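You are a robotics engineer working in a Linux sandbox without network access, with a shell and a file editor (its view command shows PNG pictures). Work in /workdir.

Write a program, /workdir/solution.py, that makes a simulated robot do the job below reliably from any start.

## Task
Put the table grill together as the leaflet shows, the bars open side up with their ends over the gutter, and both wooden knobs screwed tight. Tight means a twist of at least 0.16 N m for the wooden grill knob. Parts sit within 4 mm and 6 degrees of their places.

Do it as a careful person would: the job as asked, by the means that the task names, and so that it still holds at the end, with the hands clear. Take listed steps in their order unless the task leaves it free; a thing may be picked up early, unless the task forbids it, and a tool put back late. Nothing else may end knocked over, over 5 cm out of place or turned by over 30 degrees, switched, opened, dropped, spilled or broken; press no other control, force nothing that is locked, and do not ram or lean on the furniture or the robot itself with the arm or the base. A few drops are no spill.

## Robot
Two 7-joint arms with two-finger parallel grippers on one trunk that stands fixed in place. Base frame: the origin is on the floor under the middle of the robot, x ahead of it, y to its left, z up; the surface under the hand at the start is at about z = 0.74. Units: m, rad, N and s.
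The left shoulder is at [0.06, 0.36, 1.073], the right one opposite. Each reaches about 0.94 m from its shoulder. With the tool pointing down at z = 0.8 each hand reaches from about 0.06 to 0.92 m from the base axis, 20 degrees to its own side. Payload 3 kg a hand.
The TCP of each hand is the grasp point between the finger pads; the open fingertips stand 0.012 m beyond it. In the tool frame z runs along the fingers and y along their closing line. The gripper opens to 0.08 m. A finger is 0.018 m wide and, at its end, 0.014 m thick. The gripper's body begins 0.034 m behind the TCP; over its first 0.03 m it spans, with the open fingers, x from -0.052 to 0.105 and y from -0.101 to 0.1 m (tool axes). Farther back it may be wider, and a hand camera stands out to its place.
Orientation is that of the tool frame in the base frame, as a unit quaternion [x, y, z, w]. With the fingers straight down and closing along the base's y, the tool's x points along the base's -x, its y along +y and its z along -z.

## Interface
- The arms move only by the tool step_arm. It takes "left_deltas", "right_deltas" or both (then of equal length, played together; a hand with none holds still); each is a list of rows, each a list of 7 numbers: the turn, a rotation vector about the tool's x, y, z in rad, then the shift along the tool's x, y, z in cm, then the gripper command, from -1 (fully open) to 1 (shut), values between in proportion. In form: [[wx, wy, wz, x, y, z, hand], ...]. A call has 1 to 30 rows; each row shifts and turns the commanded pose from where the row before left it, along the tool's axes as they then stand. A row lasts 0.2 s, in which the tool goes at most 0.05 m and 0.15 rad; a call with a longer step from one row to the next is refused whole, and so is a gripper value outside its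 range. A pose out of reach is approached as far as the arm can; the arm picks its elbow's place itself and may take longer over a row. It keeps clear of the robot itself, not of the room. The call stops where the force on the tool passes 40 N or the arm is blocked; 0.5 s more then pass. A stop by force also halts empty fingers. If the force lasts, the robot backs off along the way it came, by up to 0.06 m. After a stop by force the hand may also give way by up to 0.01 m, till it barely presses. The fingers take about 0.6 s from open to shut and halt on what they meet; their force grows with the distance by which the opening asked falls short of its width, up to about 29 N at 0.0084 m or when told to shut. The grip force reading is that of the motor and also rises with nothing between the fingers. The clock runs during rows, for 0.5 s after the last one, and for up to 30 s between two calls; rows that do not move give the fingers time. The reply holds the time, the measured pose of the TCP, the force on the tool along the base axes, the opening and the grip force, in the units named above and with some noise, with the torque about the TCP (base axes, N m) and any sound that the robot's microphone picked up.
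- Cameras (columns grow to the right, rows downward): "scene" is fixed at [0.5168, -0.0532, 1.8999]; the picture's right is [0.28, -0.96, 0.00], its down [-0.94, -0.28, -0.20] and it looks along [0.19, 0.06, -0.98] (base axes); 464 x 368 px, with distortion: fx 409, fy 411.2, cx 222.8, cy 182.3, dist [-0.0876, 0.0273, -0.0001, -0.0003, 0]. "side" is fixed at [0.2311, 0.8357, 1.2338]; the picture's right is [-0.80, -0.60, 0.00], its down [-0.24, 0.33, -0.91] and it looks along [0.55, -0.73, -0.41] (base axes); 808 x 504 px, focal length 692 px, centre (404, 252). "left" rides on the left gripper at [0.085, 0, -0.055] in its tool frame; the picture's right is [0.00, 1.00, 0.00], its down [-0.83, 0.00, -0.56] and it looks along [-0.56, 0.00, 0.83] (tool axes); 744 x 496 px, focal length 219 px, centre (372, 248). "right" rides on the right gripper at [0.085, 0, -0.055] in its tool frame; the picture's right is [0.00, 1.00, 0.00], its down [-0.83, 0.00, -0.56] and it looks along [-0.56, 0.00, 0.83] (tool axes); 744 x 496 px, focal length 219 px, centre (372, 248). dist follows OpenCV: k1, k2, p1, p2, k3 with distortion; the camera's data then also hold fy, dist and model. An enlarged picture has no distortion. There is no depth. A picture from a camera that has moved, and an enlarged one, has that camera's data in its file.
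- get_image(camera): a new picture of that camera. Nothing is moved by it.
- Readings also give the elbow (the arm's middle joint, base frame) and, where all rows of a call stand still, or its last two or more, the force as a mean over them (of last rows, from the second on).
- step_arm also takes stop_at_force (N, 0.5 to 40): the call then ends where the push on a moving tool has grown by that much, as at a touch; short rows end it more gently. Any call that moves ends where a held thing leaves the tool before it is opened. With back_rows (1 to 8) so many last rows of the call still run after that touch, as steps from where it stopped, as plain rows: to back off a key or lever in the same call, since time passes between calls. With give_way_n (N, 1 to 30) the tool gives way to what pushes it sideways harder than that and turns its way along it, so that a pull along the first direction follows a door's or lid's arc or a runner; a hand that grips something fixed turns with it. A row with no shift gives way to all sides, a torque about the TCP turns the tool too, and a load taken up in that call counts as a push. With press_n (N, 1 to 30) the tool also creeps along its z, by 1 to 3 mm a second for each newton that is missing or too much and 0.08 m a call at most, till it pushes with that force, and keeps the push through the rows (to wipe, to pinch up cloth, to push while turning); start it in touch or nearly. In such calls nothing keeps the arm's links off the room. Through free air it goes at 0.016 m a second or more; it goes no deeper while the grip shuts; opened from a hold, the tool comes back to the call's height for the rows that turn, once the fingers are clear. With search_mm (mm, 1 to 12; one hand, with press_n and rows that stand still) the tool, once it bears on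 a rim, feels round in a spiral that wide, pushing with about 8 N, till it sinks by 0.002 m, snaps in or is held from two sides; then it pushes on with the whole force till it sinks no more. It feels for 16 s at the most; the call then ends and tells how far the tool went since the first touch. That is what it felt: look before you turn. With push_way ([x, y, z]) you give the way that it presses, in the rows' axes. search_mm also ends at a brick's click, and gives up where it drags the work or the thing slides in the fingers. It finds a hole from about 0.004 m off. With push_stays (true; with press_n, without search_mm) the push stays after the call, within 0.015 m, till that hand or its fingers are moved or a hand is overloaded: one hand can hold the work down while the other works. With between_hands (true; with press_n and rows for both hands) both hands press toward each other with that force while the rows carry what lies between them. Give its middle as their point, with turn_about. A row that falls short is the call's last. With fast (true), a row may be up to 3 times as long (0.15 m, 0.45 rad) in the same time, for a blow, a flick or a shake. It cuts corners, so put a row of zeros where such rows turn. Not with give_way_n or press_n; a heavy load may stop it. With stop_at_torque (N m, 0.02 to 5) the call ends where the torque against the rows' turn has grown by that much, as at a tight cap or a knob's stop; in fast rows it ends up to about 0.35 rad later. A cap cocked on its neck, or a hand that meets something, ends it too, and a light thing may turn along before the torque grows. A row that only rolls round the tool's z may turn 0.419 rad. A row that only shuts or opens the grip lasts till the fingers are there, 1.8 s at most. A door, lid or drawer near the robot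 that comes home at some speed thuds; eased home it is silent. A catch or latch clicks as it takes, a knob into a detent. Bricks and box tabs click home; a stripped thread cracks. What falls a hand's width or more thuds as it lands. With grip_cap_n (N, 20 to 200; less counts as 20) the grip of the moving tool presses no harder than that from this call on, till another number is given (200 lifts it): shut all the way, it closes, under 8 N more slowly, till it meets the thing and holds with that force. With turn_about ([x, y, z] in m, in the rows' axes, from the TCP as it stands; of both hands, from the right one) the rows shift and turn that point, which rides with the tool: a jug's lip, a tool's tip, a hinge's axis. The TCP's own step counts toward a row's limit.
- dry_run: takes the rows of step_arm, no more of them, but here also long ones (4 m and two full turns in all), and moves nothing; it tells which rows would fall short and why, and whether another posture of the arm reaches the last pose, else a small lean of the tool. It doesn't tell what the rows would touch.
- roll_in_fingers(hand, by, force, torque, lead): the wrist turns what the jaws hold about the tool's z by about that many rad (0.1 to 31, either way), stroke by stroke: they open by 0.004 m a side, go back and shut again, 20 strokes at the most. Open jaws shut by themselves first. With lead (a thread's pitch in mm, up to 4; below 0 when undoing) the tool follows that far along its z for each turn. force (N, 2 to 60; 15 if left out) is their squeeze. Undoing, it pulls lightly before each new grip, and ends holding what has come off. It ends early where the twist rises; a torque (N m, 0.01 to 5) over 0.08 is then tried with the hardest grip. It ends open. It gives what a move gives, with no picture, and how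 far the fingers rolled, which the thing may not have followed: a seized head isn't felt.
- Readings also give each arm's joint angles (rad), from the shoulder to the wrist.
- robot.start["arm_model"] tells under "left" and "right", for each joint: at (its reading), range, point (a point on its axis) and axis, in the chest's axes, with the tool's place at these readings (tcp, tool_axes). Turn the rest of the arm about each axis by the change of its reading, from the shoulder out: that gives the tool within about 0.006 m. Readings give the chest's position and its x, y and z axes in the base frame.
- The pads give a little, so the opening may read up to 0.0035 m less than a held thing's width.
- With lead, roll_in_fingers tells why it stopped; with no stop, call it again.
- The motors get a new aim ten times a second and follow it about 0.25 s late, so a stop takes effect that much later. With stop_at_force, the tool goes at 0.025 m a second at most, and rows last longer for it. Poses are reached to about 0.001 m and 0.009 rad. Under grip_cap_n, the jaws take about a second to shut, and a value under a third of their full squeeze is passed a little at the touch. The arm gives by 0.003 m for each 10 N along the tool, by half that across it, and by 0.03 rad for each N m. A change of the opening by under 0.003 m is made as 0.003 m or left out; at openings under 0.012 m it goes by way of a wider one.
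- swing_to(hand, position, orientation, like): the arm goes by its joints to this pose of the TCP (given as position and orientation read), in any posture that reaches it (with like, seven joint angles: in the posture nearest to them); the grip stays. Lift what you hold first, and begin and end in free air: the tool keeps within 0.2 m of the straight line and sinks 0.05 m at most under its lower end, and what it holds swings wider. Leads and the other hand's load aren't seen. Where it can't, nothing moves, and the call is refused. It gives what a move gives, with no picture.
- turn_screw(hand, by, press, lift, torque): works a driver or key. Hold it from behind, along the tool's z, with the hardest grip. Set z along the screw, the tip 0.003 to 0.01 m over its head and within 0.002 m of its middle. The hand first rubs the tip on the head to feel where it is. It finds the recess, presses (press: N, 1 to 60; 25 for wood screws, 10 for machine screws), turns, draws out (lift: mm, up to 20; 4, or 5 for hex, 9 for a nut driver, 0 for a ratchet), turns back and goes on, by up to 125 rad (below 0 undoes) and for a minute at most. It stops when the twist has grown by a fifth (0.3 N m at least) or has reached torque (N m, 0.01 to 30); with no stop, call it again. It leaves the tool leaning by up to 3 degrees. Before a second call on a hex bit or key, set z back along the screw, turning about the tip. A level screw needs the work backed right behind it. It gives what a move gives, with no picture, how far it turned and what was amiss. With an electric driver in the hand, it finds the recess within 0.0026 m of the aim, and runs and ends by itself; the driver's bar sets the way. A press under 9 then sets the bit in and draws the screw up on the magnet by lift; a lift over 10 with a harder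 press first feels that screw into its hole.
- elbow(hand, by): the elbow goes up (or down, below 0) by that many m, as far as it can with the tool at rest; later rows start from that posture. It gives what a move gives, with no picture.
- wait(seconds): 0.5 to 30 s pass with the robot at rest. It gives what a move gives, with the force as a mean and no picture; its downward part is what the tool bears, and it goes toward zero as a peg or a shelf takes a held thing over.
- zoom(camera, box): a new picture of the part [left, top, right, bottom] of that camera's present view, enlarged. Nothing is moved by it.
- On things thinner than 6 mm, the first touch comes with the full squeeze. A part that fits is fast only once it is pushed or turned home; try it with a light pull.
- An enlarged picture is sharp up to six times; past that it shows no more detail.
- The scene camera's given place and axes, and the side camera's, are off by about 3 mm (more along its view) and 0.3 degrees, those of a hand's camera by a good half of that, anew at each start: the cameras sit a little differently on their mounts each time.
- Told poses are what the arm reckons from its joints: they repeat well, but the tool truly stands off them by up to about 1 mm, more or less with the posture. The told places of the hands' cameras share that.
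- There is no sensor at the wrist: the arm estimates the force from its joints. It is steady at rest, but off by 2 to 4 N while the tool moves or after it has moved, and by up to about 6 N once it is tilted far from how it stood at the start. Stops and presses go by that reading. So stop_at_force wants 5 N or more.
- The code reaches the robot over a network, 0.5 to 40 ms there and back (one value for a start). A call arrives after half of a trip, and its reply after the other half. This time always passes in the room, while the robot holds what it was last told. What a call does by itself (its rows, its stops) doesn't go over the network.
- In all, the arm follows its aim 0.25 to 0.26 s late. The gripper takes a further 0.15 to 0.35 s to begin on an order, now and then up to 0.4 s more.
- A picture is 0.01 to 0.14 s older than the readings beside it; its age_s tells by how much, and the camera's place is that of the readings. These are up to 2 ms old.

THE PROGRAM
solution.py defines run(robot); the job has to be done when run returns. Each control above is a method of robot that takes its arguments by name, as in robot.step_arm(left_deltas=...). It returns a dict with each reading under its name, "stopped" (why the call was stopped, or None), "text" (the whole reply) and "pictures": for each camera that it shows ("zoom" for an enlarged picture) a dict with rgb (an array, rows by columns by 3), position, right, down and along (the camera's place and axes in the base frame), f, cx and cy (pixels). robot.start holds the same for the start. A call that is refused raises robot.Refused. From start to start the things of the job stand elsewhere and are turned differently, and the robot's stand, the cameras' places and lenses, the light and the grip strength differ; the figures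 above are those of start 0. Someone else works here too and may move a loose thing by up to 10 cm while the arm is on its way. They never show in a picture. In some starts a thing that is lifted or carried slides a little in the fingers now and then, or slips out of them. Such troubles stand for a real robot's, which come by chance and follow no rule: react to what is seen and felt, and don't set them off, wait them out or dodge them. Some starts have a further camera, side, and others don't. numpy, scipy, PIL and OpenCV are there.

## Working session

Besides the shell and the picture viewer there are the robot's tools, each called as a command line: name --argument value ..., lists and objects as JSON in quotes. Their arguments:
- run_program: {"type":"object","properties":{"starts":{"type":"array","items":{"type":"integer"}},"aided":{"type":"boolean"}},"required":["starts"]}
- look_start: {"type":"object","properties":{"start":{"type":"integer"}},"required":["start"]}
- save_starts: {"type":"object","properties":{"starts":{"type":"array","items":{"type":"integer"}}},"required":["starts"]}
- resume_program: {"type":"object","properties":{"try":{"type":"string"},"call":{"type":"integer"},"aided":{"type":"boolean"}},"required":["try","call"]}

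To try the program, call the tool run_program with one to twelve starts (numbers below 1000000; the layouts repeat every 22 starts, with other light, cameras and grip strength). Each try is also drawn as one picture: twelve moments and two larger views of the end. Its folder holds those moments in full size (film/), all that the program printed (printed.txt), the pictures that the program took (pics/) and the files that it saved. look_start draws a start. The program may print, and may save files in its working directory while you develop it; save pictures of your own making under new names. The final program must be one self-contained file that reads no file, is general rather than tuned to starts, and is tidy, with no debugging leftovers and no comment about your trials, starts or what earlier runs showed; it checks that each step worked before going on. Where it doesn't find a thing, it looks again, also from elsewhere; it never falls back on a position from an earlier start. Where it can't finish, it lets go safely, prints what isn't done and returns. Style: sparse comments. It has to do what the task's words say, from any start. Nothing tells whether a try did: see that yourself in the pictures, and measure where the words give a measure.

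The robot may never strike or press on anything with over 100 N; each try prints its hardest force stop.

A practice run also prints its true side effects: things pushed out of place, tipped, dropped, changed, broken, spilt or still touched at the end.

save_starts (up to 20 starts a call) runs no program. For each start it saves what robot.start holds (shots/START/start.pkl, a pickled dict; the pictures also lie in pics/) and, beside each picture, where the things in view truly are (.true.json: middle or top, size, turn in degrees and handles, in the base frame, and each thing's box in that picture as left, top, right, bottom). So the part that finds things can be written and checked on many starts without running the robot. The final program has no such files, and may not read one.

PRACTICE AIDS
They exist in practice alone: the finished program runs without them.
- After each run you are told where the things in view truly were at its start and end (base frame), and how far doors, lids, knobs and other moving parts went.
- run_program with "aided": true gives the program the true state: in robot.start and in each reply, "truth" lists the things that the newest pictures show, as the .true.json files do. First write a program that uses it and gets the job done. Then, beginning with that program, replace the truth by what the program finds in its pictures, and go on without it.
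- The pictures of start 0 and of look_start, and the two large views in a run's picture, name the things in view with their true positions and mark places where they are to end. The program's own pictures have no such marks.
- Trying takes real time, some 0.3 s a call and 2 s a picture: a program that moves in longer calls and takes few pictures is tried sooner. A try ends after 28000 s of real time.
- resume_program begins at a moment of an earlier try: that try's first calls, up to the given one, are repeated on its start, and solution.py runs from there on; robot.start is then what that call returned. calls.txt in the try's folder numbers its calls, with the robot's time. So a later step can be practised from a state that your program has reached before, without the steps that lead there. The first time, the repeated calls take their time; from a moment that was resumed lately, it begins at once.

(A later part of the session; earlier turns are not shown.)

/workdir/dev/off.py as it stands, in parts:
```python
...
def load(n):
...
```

View /workdir/runs/016_start0/film.png

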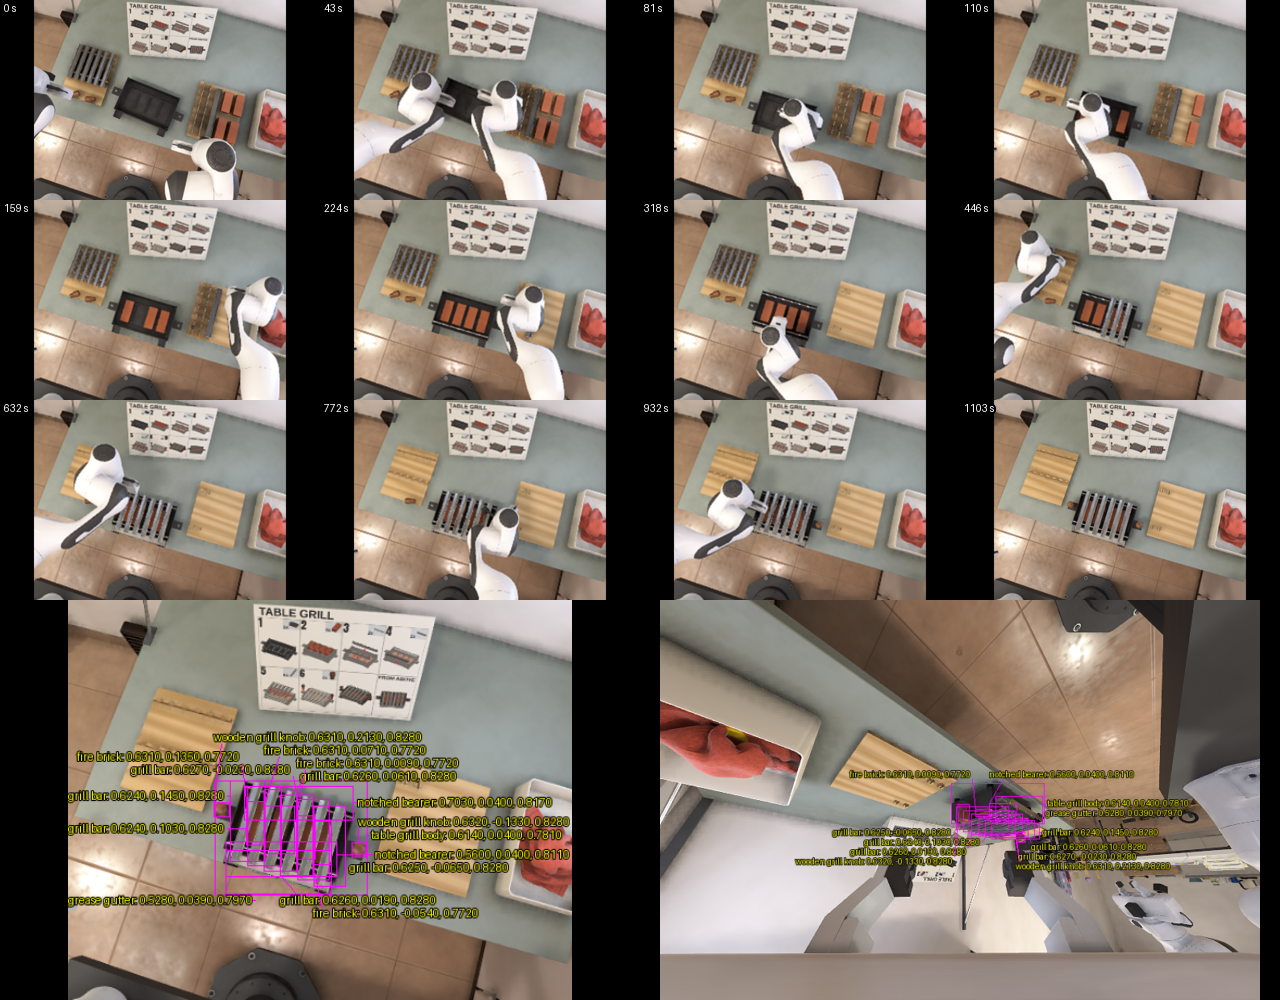

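```bash
cd /workdir && awk '/== fill gutter/{f=1} /== fill bar/{f=0} f' runs/016_start6/log.txt | cut -c1-220; echo; awk '/== fill knob/{f=1} /rolled/{f=0} f' runs/016_start13/log.txt | head -40 | cut -c1-220
```

```text
[224 290s] == fill gutter [   0.  -103.5   57. ]
[224 290s] plan 1.81 right [ 749.8 -240.9  761.5] [-0.  13.9 10. ] [ 0.  0. -1.]
[227 296s]   seen gutter [ 752.1 -240.1  760.8] yaw -0.1 pitch -0.3 roll 1.4 m 0.38 err[ 2.1 -0.1 -1.2] 0
[229 298s]   seen gutter [ 752.8 -240.2  761.9] yaw -0.2 pitch -0.8 roll -0.2 m 0.48 err[ 2.8 -0.2 -0.1] 1
[231 301s]   down 0.26 [-0.4 -0.4  0.3] [0.7 0.7 0.1] 12.00
[232 302s]   shut 2.90 30.00 [0.7 0.7 0.5]
[238 309s]    body [622.   69.5 741.1] yaw -90.0 pitch 0.1 roll 0.1 m 0.38 err[ 0.5 -0.5  1.1] 0
[238 309s]   held gutter [519.1  64.7 830.6] yaw 89.7 pitch 0.7 roll -1.6 m 0.47 err[ 1.1 -3.3 -0.4] 1 slid [ 5.2 -0.4  1.   1.3 -0.7  0. ]
[242 311s]    body [622.5  69.6 741.2] yaw -90.0 pitch 0.1 roll 0.1 m 0.39 err[ 1.  -0.4  1.2] 0
[242 311s]   held gutter [518.5  69.  832.1] yaw 90.2 pitch -0.2 roll 0.6 m 0.50 err[ 1.5 -4.  -0.9] 0 slid [ 0.7  0.1 -0.  -0.4  0.  -0. ]
[244 318s]    ! step_arm stopped in row 22 (right hand): the force on the tool changed by as much as was asked | 
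[244 318s]   lowered (0 0) 4.86 [ 0.8 -0.2  4.9] [1.  0.7 0.7]
[246 320s]    ! step_arm stopped in row 5 (right hand): the force on the tool changed by as much as was asked | 
[246 320s]   lowered (1 0) 4.47 [-0.5  0.4  4.5] [ 0.2 -0.2  1. ]
[248 320s]    body [622.   69.3 741.3] yaw -90.0 pitch 0.1 roll 0.1 m 0.39 err[ 0.5 -0.7  1.3] 0
[248 320s]   held gutter [518.7  68.4 802.6] yaw 89.7 pitch 2.7 roll -0.9 m 0.50 err[ 1.7 -4.6 -1.4] 3 slid [ 0.3 -0.1 -0.2  0.5 -2.8  0. ]
[248 320s]   before 10.22
[254 324s]    body [622.3  69.3 741.3] yaw -89.9 pitch 0.1 roll 0.1 m 0.38 err[ 0.8 -0.7  1.3] 0
[254 324s]   held gutter [518.3  69.9 831.3] yaw 90.1 pitch 0.1 roll 0.0 m 0.50 err[ 1.3 -4.1 -0.7] 0 slid [-0.6 -0.   0.4 -0.1  0.  -0. ]
[256 331s]    ! step_arm stopped in row 23 (right hand): the force on the tool changed by as much as was asked | 
[256 331s]   lowered (0 0) 4.60 [-0.8 -1.1  4.6] [-0.7 -0.5  2. ]
[258 334s]    ! step_arm stopped in row 5 (right hand): the force on the tool changed by as much as was asked | 
[258 334s]   lowered (1 0) 4.49 [0.1 0.3 4.5] [0.8 2.  0.6]
[260 334s]    body [621.7  69.1 741.3] yaw -90.0 pitch 0.1 roll 0.1 m 0.45 err[ 0.2 -0.9  1.3] 0
[260 334s]   held gutter [518.7  68.1 802.9] yaw 89.4 pitch 2.4 roll -1.0 m 0.51 err[ 1.7 -4.9 -1.1] 3 slid [ 1.   0.1 -0.   0.8 -2.7  0.4]
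[260 334s]   before 8.90
[266 338s]    body [622.4  69.4 741.3] yaw -90.0 pitch 0.1 roll 0.1 m 0.39 err[ 0.9 -0.6  1.3] 0
[266 338s]   held gutter [517.8  70.3 831.5] yaw 90.5 pitch 0.5 roll 1.5 m 0.51 err[ 1.8 -3.7 -0.5] 1 slid [-1.3 -0.   0.3 -1.5 -0.3 -0.5]
[268 344s]    ! step_arm stopped in row 22 (right hand): the force on the tool changed by as much as was asked | 
[268 344s]   lowered (0 0) 4.57 [ 0.3 -0.4  4.6] [-0.1  0.2  2.2]
[270 347s]    ! step_arm stopped in row 4 (right hand): the force on the tool changed by as much as was asked | 
[270 347s]   lowered (1 0) 4.28 [-0.2  0.4  4.3] [0.9 1.  0.9]
[272 347s]    body [621.8  69.4 741.2] yaw -90.0 pitch 0.1 roll 0.1 m 0.44 err[ 0.3 -0.6  1.2] 0
[272 347s]   held gutter [518.8  67.3 802.8] yaw 90.0 pitch 2.6 roll -0.4 m 0.50 err[ 1.8 -4.7 -0.2] 3 slid [ 0.1 -0.1 -0.3  0.1 -2.8  0.1]
[272 347s]   before 9.83
[273 349s] !!!!!!!! TROUBLE the gutter does not go in
[286 361s]    swung left (0.51 0.13) [ 3.2 35.4 -0.4 73.   0.9 83.5  2.6]
[291 364s] survey body [622.9  69.2 740.9] yaw -89.9 pitch 0.1 roll 0.2 m 0.41 err[ 1.4 -0.8  0.9] 0
[291 364s] == fill gutter [   0.  -103.5   57. ]
[292 369s]    swung left (0.46 0.12) [ -42.8  -51.5   19.4  170.9   51.9   61.7 -101.4]
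[298 376s]    body [622.3  69.4 741.3] yaw -90.0 pitch 0.1 roll 0.1 m 0.38 err[ 0.8 -0.6  1.3] 0
[298 376s]   held gutter [519.   70.8 827.9] yaw 90.0 pitch 0.4 roll -0.5 m 0.50 err[ 1.  -2.2 -1.1] 0 slid [-2.3  0.5  4.1  0.5 -0.4 -0.1]
[300 383s]    ! step_arm stopped in row 23 (right hand): the force on the tool changed by as much as was asked | 
[300 383s]   lowered (0 0) 4.90 [-0.1  0.4  4.9] [0.3 1.9 1.1]
[302 385s]   lowered (1 0) 0.30 [-0.1 -0.2  0.3] [1.1 0.2 1.6]
[304 385s]    body [622.   69.4 741.3] yaw -90.1 pitch 0.1 roll 0.2 m 0.42 err[ 0.5 -0.6  1.3] 0
[304 385s]   held gutter [518.9  65.6 798.8] yaw 89.8 pitch 0.2 roll 0.4 m 0.53 err[ 0.9 -4.4 -0.2] 0 slid [ 2.2 -0.1  0.2 -0.7 -0.5 -0. ]
[304 385s]   before 2.66
[308 389s]    body [622.1  69.4 741.2] yaw -90.0 pitch 0.1 roll 0.2 m 0.42 err[ 0.6 -0.6  1.2] 0
[308 389s]   left gutter [518.5  69.6 797.3] yaw 89.7 pitch -0.0 roll -1.6 m 0.43 err[ 0.5 -1.4  0.3] 0 miss (0.59 1.48) [-0.1  0.1 -0.6]

[359 495s] == fill knob [173.   0.  88.]
[359 495s] plan 5.42 left [698.8 285.1 767.2] [12.  0.  2.] [-0.6  0.  -0.8]
[362 504s]   seen knob [688.4 281.9 766.3] yaw -77.7 pitch 1.0 roll 1.3 m 0.65 err[-0.6 -0.1 -0.7] 90
[362 504s] !!!!!!!! TROUBLE there is no room to take the knob so
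[367 513s]    swung left (0.36 0.23) [ -43.   -51.4   19.5  170.8   51.9   62.1 -101.6]
[378 518s]    swung left (0.98 0.13) [ 2.4 32.7 -2.  77.3  1.3 82.1  0.3]
[381 522s]    swung right (0.13 0.26) [ 4.4 32.9 -0.8 77.   1.2 82.1  3.3]
[389 529s] survey body [682.3 -32.2 740.2] yaw -90.0 pitch -0.0 roll 0.0 m 0.40 err[-0.2 -0.2  0.2] 0
[389 529s]   parts (4 2 1 6 2)
[389 529s] == fill knob [173.   0.  88.]
[389 529s] plan 9.94 left [674.  216.  767.7] [-17.   0.   0.] [ 0.  0. -1.]
[390 540s]    swung right (0.24 0.12) [ -42.8  -51.5   19.3  170.9   51.9   61.7 -101.6]
[394 544s]   seen knob [674.3 215.8 767.2] yaw -36.7 pitch 0.3 roll 1.7 m 0.58 err[ 0.3 -0.2  0.2] 90
[396 545s]   seen knob [674.5 215.6 767.2] yaw -36.7 pitch 0.2 roll 2.3 m 0.58 err[ 0.5 -0.4  0.2] 90
[398 550s]   down -0.64 [ 0.2 -0.5 -0.6] [-1.  -1.   0.3] 32.40
[399 551s]   shut 23.50 44.80 [-0.9 -0.9  0.3]
[400 552s] meeting 2.40 [ 660. -250.  897.] ((left [ 0.3 -0.2 -0.9] [-0.2  0.9 -0.3] (39.21 5.28 -24.89)) (right [-0.2  0.9 -0.3] [-0.3  0.2  0.9] (121.04 61.47 -24.99)))
[403 564s]    swung right (0.33 0.21) [-33.2  40.1  23.1  85.9  46.3  95.5  38.7]
[406 566s]   held knob [ 659.2 -250.8  895.6] yaw -76.2 pitch 19.3 roll 14.2 m 0.60 err[0.2 0.2 0.6] 62 slid [ 0.2 -0.1 -0.7  0.1 -0.9 -0.1]
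[410 572s]   in -0.04 [-0.1 -0.3 -0.6] [-0.5  1.6  0. ] [-0.2 -0.4  0.5] 31.00
[414 580s]    swung left (0.32 0.41) [ -42.9  -51.4   19.3  170.9   52.1   61.8 -101.9]
[421 589s]    body [682.  -32.1 740.1] yaw -89.9 pitch 0.0 roll 0.0 m 0.47 err[-0.5 -0.1  0.1] 0
[421 589s]   held knob [ 683.  -204.7  862.1] yaw -158.6 pitch 89.6 roll 173.6 m 0.61 err[-1.   0.3  1.1] 0 slid [-1.   0.  -0.5  0.  -0.3  0. ]
[425 597s]    ! step_arm stopped in row 19 (right hand): the force on the tool changed by as much as was asked | 
[425 597s]   lowered (0 0) 8.30 [-0.1 -0.2  8.3] [-2.  -0.6  2.3]
[427 597s]    body [682.1 -32.  740.1] yaw -89.9 pitch 0.0 roll 0.0 m 0.47 err[-0.4  0.   0.1] 0
[427 597s]   held knob [ 681.8 -205.2  836.5] yaw 155.8 pitch 89.7 roll -140.8 m 0.61 err[-0.2 -0.2  0.5] 0 slid [-0.2 -0.   0.1  0.4 -0.3  0. ]
[427 597s]   before 0
[431 601s]    body [682.2 -32.3 740.1] yaw -89.9 pitch 0.0 roll 0.0 m 0.47 err[-0.3 -0.3  0.1] 0
[431 601s]   left knob [ 682.1 -205.3  836.1] yaw 146.6 pitch 89.7 roll -131.5 m 0.67 err[ 0.1 -0.3  0.1] 0 miss (8.00 0.26) [ 8.  -0.4 -0. ]
[434 603s]   seen knob [ 682.5 -205.   836. ] yaw 153.0 pitch 89.6 roll -137.4 m 0.64 err[ 0.5 -0.   0. ] 0
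[436 605s]   seen knob [ 682.2 -205.1  836.4] yaw 156.3 pitch 89.6 roll -141.1 m 0.64 err[ 0.2 -0.1  0.4] 0
[438 609s]   down 0.49 [0.  0.5 0.5] [-2.   0.5  2.2] 46.10
[439 611s]   shut 31.00 45.50 [-1.4 -1.8  2.1]
[447 784s] == fill knob [-173.    0.   88.]
[447 784s] plan 11.25 left [689.1 282.2 767.3] [12.  0.  2.] [-0.7  0.  -0.7]
[449 789s]    swung right (0.41 0.25) [ -42.9  -51.7   19.5  171.    52.1   61.7 -101.4]
[451 793s]    swung left (0.23 0.21) [ 30.   33.1 -14.   84.6 -30.7  87.  -53.2]
[453 795s]   seen knob [688.8 282.3 766.6] yaw -77.7 pitch 0.3 roll 0.6 m 0.64 err[-0.2  0.3 -0.4] 90
[455 796s]   seen knob [688.9 282.2 766.9] yaw -77.7 pitch 0.3 roll 0.6 m 0.67 err[-0.1  0.2 -0.1] 90
```

```bash
cd /workdir && cat src/10_shapes.py
```

```text
# ---------------------------------------------------------------- shapes

def box(x, y, z):
    return np.array(list(itertools.product(x, y, z)), float)


def prism(axis, span, outline):
    return np.array([np.insert(np.array(p, float), axis, s) for s in span for p in outline])


def lathe(profile, x=0, y=0, sides=16):
    angles = np.arange(sides) * 2 * np.pi / sides
    return np.array([[x + r * np.cos(a), y + r * np.sin(a), z] for r, z in profile for a in angles])


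class Solid:
    """A union of convex pieces, with points sampled along its edges."""

    def __init__(self, pieces, step=4, crease=0.9):
        self.corners = np.vstack(pieces)
        self.radius = norm(self.corners, axis=1).max()
        self.low, self.high = self.corners.min(0), self.corners.max(0)
        self.hull = ConvexHull(self.corners).equations
        planes, edges, facets = [], [], []
        for piece in pieces:
            hull = ConvexHull(piece)
            faces = hull.equations
            planes.append(faces[np.unique(faces.round(4), axis=0, return_index=True)[1]])
            facets += zip(piece[hull.simplices], faces[:, :3])
            for face, k in itertools.product(range(len(faces)), range(3)):
                other = hull.neighbors[face, k]
                if other > face and faces[face, :3] @ faces[other, :3] < 0.9999:
                    a, b = piece[np.delete(hull.simplices[face], k)]
                    count = int(np.ceil(norm(b - a) / step))
                    edges += [[a + (b - a) * (i + .5) / count, unit(b - a), faces[face, :3], faces[other, :3]]
                              for i in range(count)]
        self.planes = np.vstack(planes).astype(np.float32)
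        self.first = np.cumsum([0] + [len(p) for p in planes[:-1]])
        points, tangents, left, right = np.array(edges).transpose(1, 0, 2)
        smooth = (left * right).sum(1) > crease
        # An edge that is buried, or lies flat in the union's surface, is no edge.
        covered = sum(self.distance(points + .25 * (np.cos(a) * left + np.sin(a) * np.cross(tangents, left))) < 0
                      for a in (np.arange(24) + .5) * np.pi / 12)
        keep = ((covered != 12) | smooth) & (covered < 24)
        self.points, self.tangents, self.left, self.right, self.smooth = (
            a[keep] for a in (points, tangents, left, right, smooth))
        self.glances = {}
        triangles, normals = (np.array(a) for a in zip(*facets))
        area = norm(np.cross(triangles[:, 1] - triangles[:, 0], triangles[:, 2] - triangles[:, 0]), axis=1)
        chosen = RANDOM.choice(len(area), 1000, p=area / area.sum())
        spots = np.einsum('ij,ijk->ik', RANDOM.dirichlet((1.5, 1.5, 1.5), len(chosen)), triangles[chosen])
        outside = self.distance(spots + .2 * normals[chosen]) > 0
        self.spots, self.normals = spots[outside], normals[chosen][outside]

    def distance(self, points):
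        heights = points.astype(np.float32) @ self.planes[:, :3].T + self.planes[:, 3]
        return np.maximum.reduceat(heights, self.first, axis=1).min(1)

    def nearest(self, points, most):
        points = points[((points > self.low - most) & (points < self.high + most)).all(1)]
        return min(most, self.distance(points).min()) if len(points) else most

    def hides(self, eye, points, margin=-0.15):
        start = self.planes[:, :3] @ eye.astype(np.float32) + self.planes[:, 3] - np.float32(margin)
        rate = (points - eye).astype(np.float32) @ self.planes[:, :3].T
        cross = -start / np.where(rate == 0, np.float32(1e-9), rate)
        enter = np.maximum.reduceat(np.where(rate < 0, cross, 0), self.first, axis=1)
        leave = np.minimum.reduceat(np.where(rate >= 0, cross, 1), self.first, axis=1)
        return (np.maximum(enter, 0) < np.minimum(leave, 1)).any(1)

    def outline(self, eye, stride=1):
        sight = eye - self.points
        left, right = (sight * self.left).sum(1) > 0, (sight * self.right).sum(1) > 0
        index = np.flatnonzero(np.where(self.smooth, left != right, left | right))[::stride]
        return index[~self.hides(eye, self.points[index])]

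    def top(self, T, count):
        """Points on the faces that look upward in the pose T."""
        return self.spots[self.normals @ T[2, :3] > .6][:count]

    def glance(self, eye, count):
        """A few edge points seen from roughly that side, as many across the long axis as along it."""
        key = tuple(np.round(unit(eye) * 7).astype(int))
        if key not in self.glances:
            self.glances[key] = self.outline(unit(np.array(key, float)) * 700, 1 + len(self.points) // 900)
        index = self.glances[key]
        lengthwise = abs(self.tangents[index, 0]) > .95
        groups = [g for g in (index[lengthwise], index[~lengthwise]) if len(g)]
        return np.concatenate([g[np.linspace(0, len(g) - 1, count // len(groups)).astype(int)] for g in groups])


STUD_U, STUD_TOP, EAR_TOP = 173, 78, 62


def body_pieces():
    """Origin on the table under the middle of the box, x along it, the gutter's brackets toward -y."""
    pieces = [box((-143, 143), (-88, 88), (16, 20))]
    for side in (-1, 1):
        half = [box((140, 143), (-88, 88), (20, 82)),
                box((143, 192), (-20, 20), (59, EAR_TOP)),
                lathe([(4, EAR_TOP), (4, STUD_TOP - 1), (3, STUD_TOP)], STUD_U),
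                box((100, 137), (-123, -88), (42, 46)),
                box((134, 137), (-121, -88), (46, 59)),
                prism(0, (100, 137), [(-119, 46), (-123, 46), (-123, 59), (-122, 59), (-119, 52)])]
        for edge, floor in ((-1, 56), (1, 62)):
            half.append(lathe([(11, 0), (11, 16)], 128, 73 * edge))
            half.append(box((129, 140), (72 * edge - 6.5, 72 * edge + 6.5), (floor - 5.5, floor)))
            for cheek in (-1, 1):
                profile = [(2.5, floor), (6.5, floor), (6.5, 82), (5, 82), (2.5, 75)]
                half.append(prism(0, (129, 140), [(72 * edge + cheek * v, z) for v, z in profile]))
        for pocket, cheek in itertools.product((31.5, 94.5), (-1, 1)):
            profile = [(24, 20), (29, 20), (29, 27), (26, 27)]
            half.append(prism(1, (-45, 45), [(pocket + cheek * u, z) for u, z in profile]))
        pieces += [piece * (side, 1, 1) for piece in half]
        pieces.append(box((-140, 140), (85 * side, 88 * side), (20, 70)))
        profile = [(56.8, 20), (61.3, 20), (61.3, 27), (58.7, 27)]
        pieces.append(prism(0, (-125, 125), [(side * v, z) for v, z in profile]))
    return pieces


def bearer_pieces():
    notches = (np.arange(6) - 2.5) * 42
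    starts = [[(-139, -15), (-139, 15)]] + [[(x, -15), (x, 5), (x + 12.8, 15)] for x in notches]
    ends = [[(x, -15), (x, 5), (x - 12.8, 15)] for x in notches] + [[(139, -15), (139, 15)]]
    return [prism(1, (-2, 2), a + b) for a, b in zip(starts, ends)]


def gutter_pieces():
    pieces = [box((-132, 132), (-14.5, 14.5), (-11, -9.8))]
    for side in (-1, 1):
        pieces.append(box((-132, 132), (13.3 * side, 14.5 * side), (-9.8, 11)))
        pieces.append(box((129 * side, 132 * side), (-13.3, 13.3), (-9.8, 11)))
    return pieces


def bar_pieces():
    flank = [(0, -8.65), (12, .95), (10.5, 1.6), (0, -6.15)]
    wall = [(12, .95), (10.5, 1.6), (10.5, 8.65), (12, 8.65)]
    return [prism(0, (-98, 98), [(side * y, z) for y, z in part]) for side in (-1, 1) for part in (flank, wall)]


def knob_pieces():
    """The axis is x, from the bored neck to the head."""
    profiles = ([(12, -26), (12, -8)], [(12, -8), (16, -.5), (16, 21.5), (11, 26)], [(4.5, -26.3), (4.5, -26)])
    return [lathe(profile, sides=24)[:, [2, 0, 1]] for profile in profiles]


@functools.lru_cache(None)
def hand_solid(opening, camera=True):
    pieces = [prism(1, (-101, 101), [(-20, -34), (20, -34), (31, -55), (31, -105), (-31, -105), (-31, -55)]),
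              box((-52, -30), (-17, 17), (-90, -38)),
              lathe([(46, -105), (46, -260)], sides=8)]
    if camera:
        pieces.append(prism(1, (-16, 16), [(72, -52), (95, -43), (114, -68), (96, -90), (72, -90)]))
        pieces.append(box((30, 80), (-10, 10), (-100, -70)))
    for side in (-1, 1):
        face = opening / 2
        pieces.append(box((-9, 9), (face * side, (face + 14) * side), (-7, 12)))
        flare = [(3, -7), (15, -7), (27, -25), (27, -34), (10, -34)]
        pieces.append(prism(0, (-10, 10), [((face + y) * side, z) for y, z in flare]))
    solid = Solid(pieces, step=7); solid.key = (opening, camera); return solid  # DEV
    return Solid(pieces, step=7)


FOREARM = Solid([lathe([(60, -60), (60, 430)], sides=8)], step=40)


class FingerPads:
    """The edges of the open finger pads that the hand's own camera sees."""
    radius = 55

    def __init__(self):
        x, root, tip = 8.74, -6.23, 8.82
        lines = [((x, 41, tip), (x, 53, tip)), ((x, 49.43, -5), (x, 49.43, 8)), ((x, 54.24, -3), (x, 54.24, 8)),
                 ((x, 41, root), (x, 48, root)), ((-x, 41, root), (-x, 48, root)), ((8, 48.47, root), (-8, 48.47, root))]
        lines += [((s * 8, 40, root), (s * 4, 40, root)) for s in (-1, 1)]
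        lines += [((s * x, 40, -6), (s * x, 40, -1)) for s in (-1, 1)]
        lines = np.array(lines)
        lines = np.r_[lines, lines * (1, -1, 1)]
        self.points = np.vstack([np.linspace(a, b, 8) for a, b in lines])
        self.tangents = np.repeat(unit(lines[:, 1] - lines[:, 0]), 8, axis=0)
        self.solid = self

    def outline(self, eye, stride=1):
        return np.arange(len(self.points))


class Kind:
    """twins: turns that leave it the same; rests: ways it can lie, the usual first; tint: see likeness();
    merit: how well a picture has to match for the thing to be taken as there."""

    def __init__(self, name, solid, count, twins, rests, tint, merit):
        self.name, self.solid, self.count, self.twins, self.tint, self.merit = name, solid, count, twins, tint, merit
        self.rests = [shift(z=-apply(R, solid.corners)[:, 2].min()) @ R for R in rests]


LEVEL = np.eye(4)
END_FOR_END = [LEVEL, turn('z', 180)]
TABLE_TINT, STEEL_TINT = (0, 0, .035), (.09, -.01, .05)
BODY = Kind('body', Solid(body_pieces(), 6), 1, [LEVEL], [LEVEL], (.065, .045, .05), .3)
BRICK = Kind('brick', Solid([box((-55, 55), (-22.5, 22.5), (-12.5, 12.5))], 3), 4,
             END_FOR_END + [turn('x', 180), turn('y', 180)], [LEVEL, turn('x', 90)], (.56, -.28, .09), .5)
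BEARER = Kind('bearer', Solid(bearer_pieces(), 3), 2, END_FOR_END, [LEVEL, turn('x', 90)], (.11, -.03, .06), .5)
GUTTER = Kind('gutter', Solid(gutter_pieces(), 3), 1, END_FOR_END,
              [LEVEL, turn('x', 90), turn('x', 180)], STEEL_TINT, .42)
BAR = Kind('bar', Solid(bar_pieces(), 3), 6, END_FOR_END, [LEVEL, turn('x', 38.7), turn('x', 180)], STEEL_TINT, .48)
KNOB = Kind('knob', Solid(knob_pieces(), 2.5, crease=.6), 2, [turn('x', a) for a in range(0, 360, 15)],
            [LEVEL, turn('y', -90), turn('y', 90)], (.41, -.3, .075), .46)
PARTS = [BRICK, BEARER, GUTTER, BAR, KNOB]
OUTLINE = BODY.solid.points[::20]
```

```bash
cd /workdir && python3 - <<'E'
import json,glob
f=sorted(glob.glob('shots/0/pics/*scene.true.json'))[0]
for t in json.load(open(f)) if isinstance(json.load(open(f)),list) else json.load(open(f)).get('things'):
    if any(k in t['name'] for k in ('gutter','bearer')): print(t)
E
ls runs/016_start6/d*.jpg | sed -n 25,50p; ls dev; cat src/20_vision.py
```

```text
{'name': 'notched bearer', 'centre': [0.751, -0.209, 0.766], 'size': [0.278, 0.004, 0.03], 'yaw': 0.0, 'tilt': 0, 'foot_top_z': [0.751, 0.781], 'box': [288, 151, 316, 247]}
{'name': 'notched bearer', 'centre': [0.751, -0.246, 0.766], 'size': [0.278, 0.004, 0.03], 'yaw': 0.0, 'tilt': 0, 'foot_top_z': [0.751, 0.781], 'box': [300, 155, 328, 250]}
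{'name': 'grease gutter', 'centre': [0.751, -0.294, 0.762], 'size': [0.264, 0.029, 0.022], 'yaw': 0.0, 'tilt': 0, 'foot_top_z': [0.751, 0.773], 'box': [313, 161, 347, 255]}
runs/016_start6/d216_held.jpg
runs/016_start6/d220_held.jpg
runs/016_start6/d224_left.jpg
runs/016_start6/d229_pick.jpg
runs/016_start6/d238_held.jpg
runs/016_start6/d242_held.jpg
runs/016_start6/d248_held.jpg
runs/016_start6/d254_held.jpg
runs/016_start6/d260_held.jpg
runs/016_start6/d266_held.jpg
runs/016_start6/d272_held.jpg
runs/016_start6/d298_held.jpg
runs/016_start6/d304_held.jpg
runs/016_start6/d308_left.jpg
runs/016_start6/d316_pick.jpg
runs/016_start6/d326_held.jpg
runs/016_start6/d330_held.jpg
runs/016_start6/d334_left.jpg
runs/016_start6/d339_pick.jpg
runs/016_start6/d349_held.jpg
runs/016_start6/d354_held.jpg
runs/016_start6/d358_left.jpg
runs/016_start6/d364_pick.jpg
runs/016_start6/d374_held.jpg
runs/016_start6/d380_held.jpg
runs/016_start6/d384_left.jpg
build.py
core.py
fit_body.py
fit_body2.py
fit_pad.py
fit_parts.py
fitgeo.py
geo0.py
m.jpg
mont.py
o1.txt
off.py
off2.py
probe_lib.py
room.png
stat.py
summ.py
summ2.py
sv.py
t.py
t_plan.py
t_station.py
tri.py


# ---------------------------------------------------------------- pictures and model fitting

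def thin_edges(image):
    """Strength (0 to 1) and direction (in eighths of a half turn) of an image's edges."""
    gx, gy = (cv2.Sobel(image, cv2.CV_32F, *order, scale=1 / 8) for order in ((1, 0), (0, 1)))
    xx, yy, xy = (np.einsum('ijk,ijk->ij', a, b) for a, b in ((gx, gx), (gy, gy), (gx, gy)))
    # What is left of the gradient after blurring is shade, not an edge.
    sx, sy = cv2.GaussianBlur(gx, (0, 0), 3), cv2.GaussianBlur(gy, (0, 0), 3)
    size = np.sqrt(xx + yy)
    sharp = size - .8 * np.sqrt(np.einsum('ijk,ijk->ij', sx, sx) + np.einsum('ijk,ijk->ij', sy, sy))
    angle = np.arctan2(cv2.GaussianBlur(2 * xy, (0, 0), 1), cv2.GaussianBlur(xx - yy, (0, 0), 1)) / 2
    rows, columns = np.indices(size.shape, np.float32)
    du, dv = np.cos(angle), np.sin(angle)
    ridge = ((size >= cv2.remap(size, columns + du, rows + dv, cv2.INTER_LINEAR))
             & (size > cv2.remap(size, columns - du, rows - dv, cv2.INTER_LINEAR)))
    return ridge * edge_strength(sharp, grain(size)), (angle * np.float32(8 / np.pi) + 4) % 8


def grain(gradient):
    sample = gradient[::3, ::3]
    return float(np.percentile(sample[sample > 0], 25)) if sample.any() else 1.


def edge_strength(gradient, noise):
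    above = np.maximum(gradient - 1.2 * noise, 0)
    return above / (above + noise + 1.5)


def chroma(rgb):
    logs = np.log(rgb.astype(np.float32) + 4)
    return logs[..., ::2] - logs[..., 1:2]


def likeness(colours, tint):
    """A tint is the chroma relative to the table's, and how far that may be off."""
    return np.exp(-((colours - np.float32(tint[:2])) ** 2).sum(-1) / np.float32(2 * tint[2] ** 2))


def edge_maps(edges, blur, shrink=1):
    """For eight directions, how much nearer to an edge each pixel is than its surroundings are."""
    strength, direction = edges
    maps = []
    for k in range(8):
        lines = strength * np.clip(1.6 - abs((direction - k + 4) % 8 - 4), 0, 1)
        lines = cv2.resize(lines, None, fx=1 / shrink, fy=1 / shrink, interpolation=cv2.INTER_AREA)
        near = np.minimum(cv2.GaussianBlur(lines, (0, 0), blur / shrink) * (2.5 * blur), 1)
        width = int(10 * blur / shrink) | 1
        maps.append((120 * (near - .7 * cv2.blur(near, (width, width)))).astype(np.int8))
    return np.array(maps)


def direction_bins(tangents):
    return np.round(np.arctan2(tangents[..., 1], tangents[..., 0]) * 8 / np.pi).astype(int) % 8


class Thing:
    def __init__(self, kind, T):
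        self.kind, self.solid, self.T = kind, kind.solid, T
        self.match, self.merit, self.origin = 0, 0, T

    @property
    def place(self):
        return self.T[:3, 3]


class View:
    """An undistorted picture. Its camera T may be corrected by a fit, as far as doubt allows."""

    def __init__(self, rgb, T, focal, centre, doubt, camera, hands):
        self.rgb, self.T, self.focal, self.centre = rgb, T, focal, centre
        self.doubt, self.camera, self.hands = doubt, camera, hands
        image = cv2.GaussianBlur(np.sqrt(rgb.astype(np.float32) + 4) * 16, (0, 0), .8)
        self.image = cv2.transform(image, 1.8 * np.eye(3) - .8 / 3)
        self.size = np.array(rgb.shape[1::-1])
        self.noise = grain(norm(self.image[2:, 1:-1] - self.image[:-2, 1:-1], axis=2) / 2 ** .5)
        self.maps, self.correction = {}, np.zeros(6)

    @property
    def eye(self):
        return self.T[:3, 3]

    def project(self, points):
        local = (points - self.eye) @ self.T[:3, :3]
        return self.centre + self.focal * local[..., :2] / np.maximum(local[..., 2:], 1e-3)

    def depth(self, points):
        return (points - self.eye) @ self.T[:3, 2]

    def shows(self, points, others=()):
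        pixels = self.project(points)
        seen = ((pixels > 5) & (pixels < self.size - 6)).all(1)
        blockers = [(solid, T, 1.5) for solid, T in self.hands] + [(o.solid, o.T, -.15) for o in others]
        for solid, T, margin in blockers:
            back = inv(T)
            eye, local = apply(back, self.eye), apply(back, points)
            sight = unit(local - eye)
            near = np.flatnonzero(seen & (norm(np.cross(sight, eye), axis=1) < solid.radius))
            if len(near):
                seen[near] = ~solid.hides(eye, local[near], margin)
        return seen

    def visible(self, thing, others, most=500):
        solid = thing.solid
        index = solid.outline(apply(inv(thing.T), self.eye), 1 + len(solid.points) // (3 * most))
        return index[self.shows(apply(thing.T, solid.points[index]), [o for o in others if o is not thing])]

    def colours(self, points):
        pixels = np.clip(self.project(points).round().astype(int), 1, self.size - 2)
        return np.mean([self.rgb[pixels[:, 1] + i, pixels[:, 0] + j] for i, j in np.ndindex(2, 2)], axis=0)

    def edge_maps(self, level):
        if not self.maps:
            self.maps['edges'] = thin_edges(self.image)
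        if level not in self.maps:
            self.maps[level] = edge_maps(self.maps['edges'], 1.2 * 2 ** level, 2 ** level)
        return self.maps[level]

    def edges_near(self, points, tangents, reach):
        """Offsets and strengths of the edges that run beside the model's points, and the pixel normals."""
        pixels = self.project(points)
        along = self.project(points + .1 * tangents) - pixels
        length = norm(along, axis=1) * 10
        along = unit(along)
        normal = along[:, ::-1] * (-1, 1)
        offsets = np.arange(-reach - 2, reach + 3)
        profile = 0
        for slide in np.linspace(-1, 1, 5):
            grid = (pixels + along * np.minimum(3, 1.5 * length[:, None]) * slide)[:, None]
            grid = (grid + offsets[:, None] * normal[:, None]).astype(np.float32)
            profile = profile + cv2.remap(self.image, grid, None, cv2.INTER_LINEAR, borderMode=cv2.BORDER_REPLICATE)
        change = (profile[:, 2:] - profile[:, :-2]) / 10
        slope = norm(change, axis=2)
        shade = norm(cv2.GaussianBlur(change, (13, 1), 3), axis=2)[:, 1:-1]
        before, here, after = slope[:, :-2], slope[:, 1:-1], slope[:, 2:]
        fine = np.clip(.5 * (before - after) / np.minimum(before - 2 * here + after, -1e-6), -.5, .5)
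        strength = edge_strength(here - .8 * shade, .6 * self.noise) * ((here > before) & (here >= after))
        return offsets[2:-2] + fine, strength, normal

    def plan_view(self, low, size, step, height, image=None):
        """The picture as it falls on the level plane at that height; rows run along y."""
        axes = self.T[:3, :3].T
        corner = np.r_[low, height] - self.eye
        camera = np.array([[self.focal, 0, self.centre[0]], [0, self.focal, self.centre[1]], [0, 0, 1]])
        warp = camera @ np.c_[axes[:, :2] * step, axes @ corner]
        return cv2.warpPerspective(self.image if image is None else image, warp, tuple(map(int, size)),
                                   flags=cv2.INTER_LINEAR | cv2.WARP_INVERSE_MAP)


def balance(tangents):
    """Weights under which the few edges across a part count nearly as much as its long ones."""
    lengthwise = abs(tangents[:, 0]) > .95
    share = lengthwise.mean()
    weights = np.where(lengthwise, 1 / (share + .1), 1 / (1.1 - share))
    return weights / weights.sum()


def grope(thing, views, doubt, others=(), tries=1500):
    """Annealed random search for the pose near the thing's present one that lies best on the edges."""
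    solid, start, sights, counts = thing.solid, thing.T, [], []
    for view in views:
        index = view.visible(thing, others)
        if len(index) > 8:
            counts.append(len(index))
            weights = np.cumsum(balance(solid.tangents[index]))
            index = index[np.searchsorted(weights, (np.arange(110) + .5) / 110)]
            sights.append((view, solid.points[index] @ start[:3, :3].T, solid.tangents[index] @ start[:3, :3].T))
    if not sights:
        return
    reach = norm(doubt[:3], axis=0).max() + .3 * solid.radius * norm(doubt[3:], axis=0).max()
    samples, width = RANDOM.normal(size=(tries, 6)) * 1.3, .45
    while True:
        steps = samples @ doubt.T
        turns = Rotation.from_rotvec(steps[:, 3:]).as_matrix().transpose(0, 2, 1)
        score = -(samples ** 2).sum(1) * .35
        for (view, arms, tangents), count in zip(sights, counts):
            points = arms @ turns + (start[:3, 3] + steps[:, :3])[:, None]
            pixels = view.project(points)
            bins = direction_bins(view.project(points + .1 * tangents @ turns) - pixels)
            blur = .6 * width * reach * view.focal / view.depth(start[:3, 3])
            level = int(np.clip(np.round(np.log2(max(blur, 1) / 1.2)), 0, 3))
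            maps = view.edge_maps(level)
            cells = np.clip((pixels + .5) / 2 ** level, 0, np.array(maps.shape[:0:-1]) - 1).astype(int)
            score += maps[bins, cells[..., 1], cells[..., 0]].mean(1) * count / sum(counts)
        best = samples[np.argsort(-score)[:40]]
        if width * reach < .4:
            break
        samples = np.r_[best, np.repeat(best, 12, 0) + RANDOM.normal(size=(480, 6)) * width]
        width *= .65
    thing.T = nudged(start, doubt @ best[0])


def fit(doubts, views, others=(), blurs=(2, 1.5, 1.1, .9, .8, .7)):
    """Pulls the things (keys of doubts) and the cameras onto the edges; sets each thing's match."""
    blocks = list(doubts) + list(views)
    roots = list(doubts.values()) + [view.doubt for view in views]
    state = np.concatenate([np.zeros(6 * len(doubts))] + [view.correction for view in views])
    everything = list({*others, *doubts})
    for count, blur in enumerate(blurs):
        if count in (0, 3):
            seen = [(i, j, blocks[j].visible(thing, everything))
                    for i, thing in enumerate(doubts) for j in range(len(doubts), len(blocks))]
        normal, pull, hits = np.eye(len(state)), -state, [[] for _ in doubts]
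        for i, j, index in seen:
            thing, view = blocks[i], blocks[j]
            if len(index) < 6:
                continue
            points, tangents = apply(thing.T, thing.solid.points[index]), thing.solid.tangents[index]
            depth = view.depth(points)
            width = (blur * np.hypot(1, .35 * view.focal / depth))[:, None]
            offsets, strength, across = view.edges_near(points, tangents @ thing.T[:3, :3].T, int(3 * width.mean()) + 4)
            votes = strength * np.exp(-(offsets / width) ** 2 / 2)
            total = votes.sum(1)
            error = (votes * offsets).sum(1) / np.maximum(total, 1e-9)
            slant = (across * (view.project(points) - view.centre)).sum(1)
            slope = np.c_[across * view.focal, -slant] @ view.T[:3, :3].T / depth[:, None]
            J = np.c_[np.c_[slope, np.cross(points - thing.place, slope)] @ roots[i],
                      -np.c_[slope, np.cross(points - view.eye, slope)] @ roots[j]]
            weight = total / (total + .3) * (blur / width[:, 0] / 1.5) ** 2
            slots = np.r_[6 * i:6 * i + 6, 6 * j:6 * j + 6]
            normal[np.ix_(slots, slots)] += J.T @ (J * weight[:, None])
            pull[slots] += J.T @ (weight * error)
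            chance = strength.mean(1) * 2.5 * width[:, 0]
            hits[i].append(np.c_[np.minimum(total, 1) - .5 * np.minimum(chance, 1), abs(tangents[:, 0]) > .95])
        step = 1.25 * np.linalg.solve(normal, pull)
        state += step
        for k, block in enumerate(blocks):
            block.T = nudged(block.T, roots[k] @ step[6 * k:6 * k + 6])
    for view, correction in zip(views, state.reshape(-1, 6)[len(doubts):]):
        view.correction = correction
    for thing, found in zip(doubts, hits):
        value, lengthwise = np.vstack(found or [np.zeros((0, 2))]).T
        shares = [value[lengthwise == k].sum() / ((lengthwise == k).sum() + 2) for k in (0, 1)]
        thing.match = np.sqrt(np.prod(np.maximum(shares, 0)))


def settle(thing, views, others, doubt, reaches=(1.5,), enough=.55):
    """Fits the thing from where it is thought to be and, if that is poor, from what ever wider searches find."""
    others, best = [other for other in others if other is not thing], None
    for reach in (0, *reaches):
        guess, copies = Thing(thing.kind, thing.T), [copy.copy(view) for view in views]
        if reach:
            grope(guess, copies, doubt * reach, others, tries=int(500 * reach))
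        fit({guess: doubt}, copies, others)
        if best is None or guess.match > best[0].match + .015:
            best = guess, copies
        if reach and best[0].match > enough:
            break
    thing.T, thing.match = best[0].T, best[0].match
    for view, fitted in zip(views, best[1]):
        view.T, view.correction = fitted.T, fitted.correction


def tinted(thing, views, others=()):
    """How well the thing's upper faces have its colour."""
    points = apply(thing.T, thing.solid.top(thing.T, 120)) + (0, 0, .3)
    shares = [likeness(chroma(view.colours(points[view.shows(points, {thing, *others})])) - view.camera.white, thing.kind.tint)
              for view in views]
    return np.concatenate(shares).sum() / (sum(map(len, shares)) + 1)


def in_line(A, B, length):
    between = inv(A) @ B
    aligned = abs(between[0, 0]) > .98 if length > 50 else between[0, 0] > .9
    return aligned and between[2, 2] > .9 and abs(between[0, 3]) < length and norm(between[1:3, 3]) < 6


class Plan:
    """A view laid out on a level plane, in which resting things are sought at every place and heading."""

    def __init__(self, view, low, high, height, step, rim=160):
        self.view, self.low, self.high, self.height, self.step = view, np.array(low), np.array(high), height, step
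        self.origin = self.low - rim
        size = 2 * np.ceil((self.high + rim - self.origin) / step)
        image = view.plan_view(self.origin - step / 4, size, step / 2, height)
        self.maps = edge_maps(thin_edges(image), 1.5, 2)
        rgb = view.plan_view(self.origin - step / 4, size, step / 2, height, view.rgb)
        self.colours = chroma(cv2.resize(rgb, None, fx=.5, fy=.5, interpolation=cv2.INTER_AREA)) - view.camera.white

    def flatten(self, points):
        eye = self.view.eye
        return (eye + (points - eye) * (self.height - eye[2]) / (points[:, 2:] - eye[2]))[:, :2]

    def scan(self, kind, rest, floor, most, taken=(), tried=[], cell=260):
        """The likeliest poses of that kind lying in that way on a floor of that height."""
        solid, found = kind.solid, []
        free = np.ones(self.colours.shape[:2], np.uint8)
        for thing in taken:
            corners = box((-143, 143), (-88, 88), (20, 70)) if thing.kind is BODY else thing.solid.corners
            corners = (self.flatten(apply(thing.T, corners)) - self.origin) / self.step
            cv2.fillConvexPoly(free, cv2.convexHull(corners.round().astype(np.int32)), 0)
        counts = np.ceil((self.high - self.low) / cell).astype(int)
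        size = np.ceil((self.high - self.low) / counts / self.step).astype(int)
        tinted = (100 * likeness(self.colours, kind.tint) - 50).astype(np.int8)
        windows = sliding_window_view(np.r_[self.maps, tinted[None]] * free.astype(np.int8), size[::-1], (1, 2))
        upright = abs(rest[2, 0]) > .9
        mirrored = kind.twins is END_FOR_END and abs(rest[2, 1]) < .01 or kind is BRICK
        yaws = [0] if upright else np.arange(0, 180 if mirrored else 360, min(12, 90 * self.step / solid.radius))
        for corner in self.low + np.array(list(np.ndindex(*counts))) * size * self.step:
            middle = corner + size * self.step / 2
            best, best_yaw = np.zeros(size[::-1], np.int16), np.zeros(size[::-1], np.float32)
            for yaw in yaws:
                T = shift(*middle, floor) @ turn('z', yaw) @ rest
                index = solid.glance(apply(inv(T), self.view.eye), 64)
                points = apply(T, solid.points[index])
                flat = self.flatten(points)
                bins = direction_bins(self.flatten(points + solid.tangents[index] @ T[:3, :3].T) - flat)
                top = self.flatten(apply(T, solid.top(T, 32)))
                flat, bins = np.r_[flat, top], np.r_[bins, np.full(len(top), 8)]
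                cells = np.round((flat - middle + corner - self.origin) / self.step).astype(int)
                cells = np.clip(cells, 0, np.array(windows.shape[2:0:-1]) - 1)
                score = windows[bins, cells[:, 1], cells[:, 0]].sum(0, dtype=np.int16)
                best_yaw[score > best] = yaw
                np.maximum(best, score, out=best)
            rows, columns = np.nonzero((best == cv2.dilate(best, np.ones((5, 5)))) & (best > 0))
            for k in np.argsort(-best[rows, columns])[:8 * (most + len(tried))]:
                row, column = rows[k], columns[k]
                place = corner + np.array([column, row]) * self.step
                # The template was made for the cell's middle; undo the parallax of being off it.
                rise = (floor + 1.5 * rest[2, 3] - self.height) * (kind is not BODY)
                place = place - (place - middle) * rise / (self.view.eye[2] - self.height)
                found.append((best[row, column] / 64 / 120, shift(*place, floor) @ turn('z', best_yaw[row, column]) @ rest))
        poses = []
        for _, T in sorted(found, key=lambda pair: -pair[0]):
            if len(poses) < most and not any(in_line(T, other, solid.high[0]) for other in poses + tried):
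                poses.append(T)
        return poses


def stitch(views):
    """One view from enlargements that were taken from the same place."""
    focal = min(view.focal for view in views)
    low = np.min([-v.centre * focal / v.focal for v in views], axis=0)
    high = np.max([(v.size - v.centre) * focal / v.focal for v in views], axis=0)
    size = tuple(map(int, high - low))
    total, weight = np.zeros(size[::-1] + (3,), np.float32), np.zeros(size[::-1], np.float32)
    for view in views:
        scale = focal / view.focal
        warp = np.c_[np.eye(2) * scale, -low - view.centre * scale]
        rows, columns = (np.minimum(np.arange(n), np.arange(n)[::-1]).astype(np.float32) for n in view.size[::-1])
        share = cv2.warpAffine(np.minimum.outer(rows, columns), warp, size)
        total += cv2.warpAffine(view.rgb, warp, size, flags=cv2.INTER_CUBIC) * share[..., None]
        weight += share
    rgb = (total / np.maximum(weight, 1e-3)[..., None] + .5).astype(np.uint8)
    return View(rgb, views[0].T, focal, -low, views[0].doubt, views[0].camera, views[0].hands)
```

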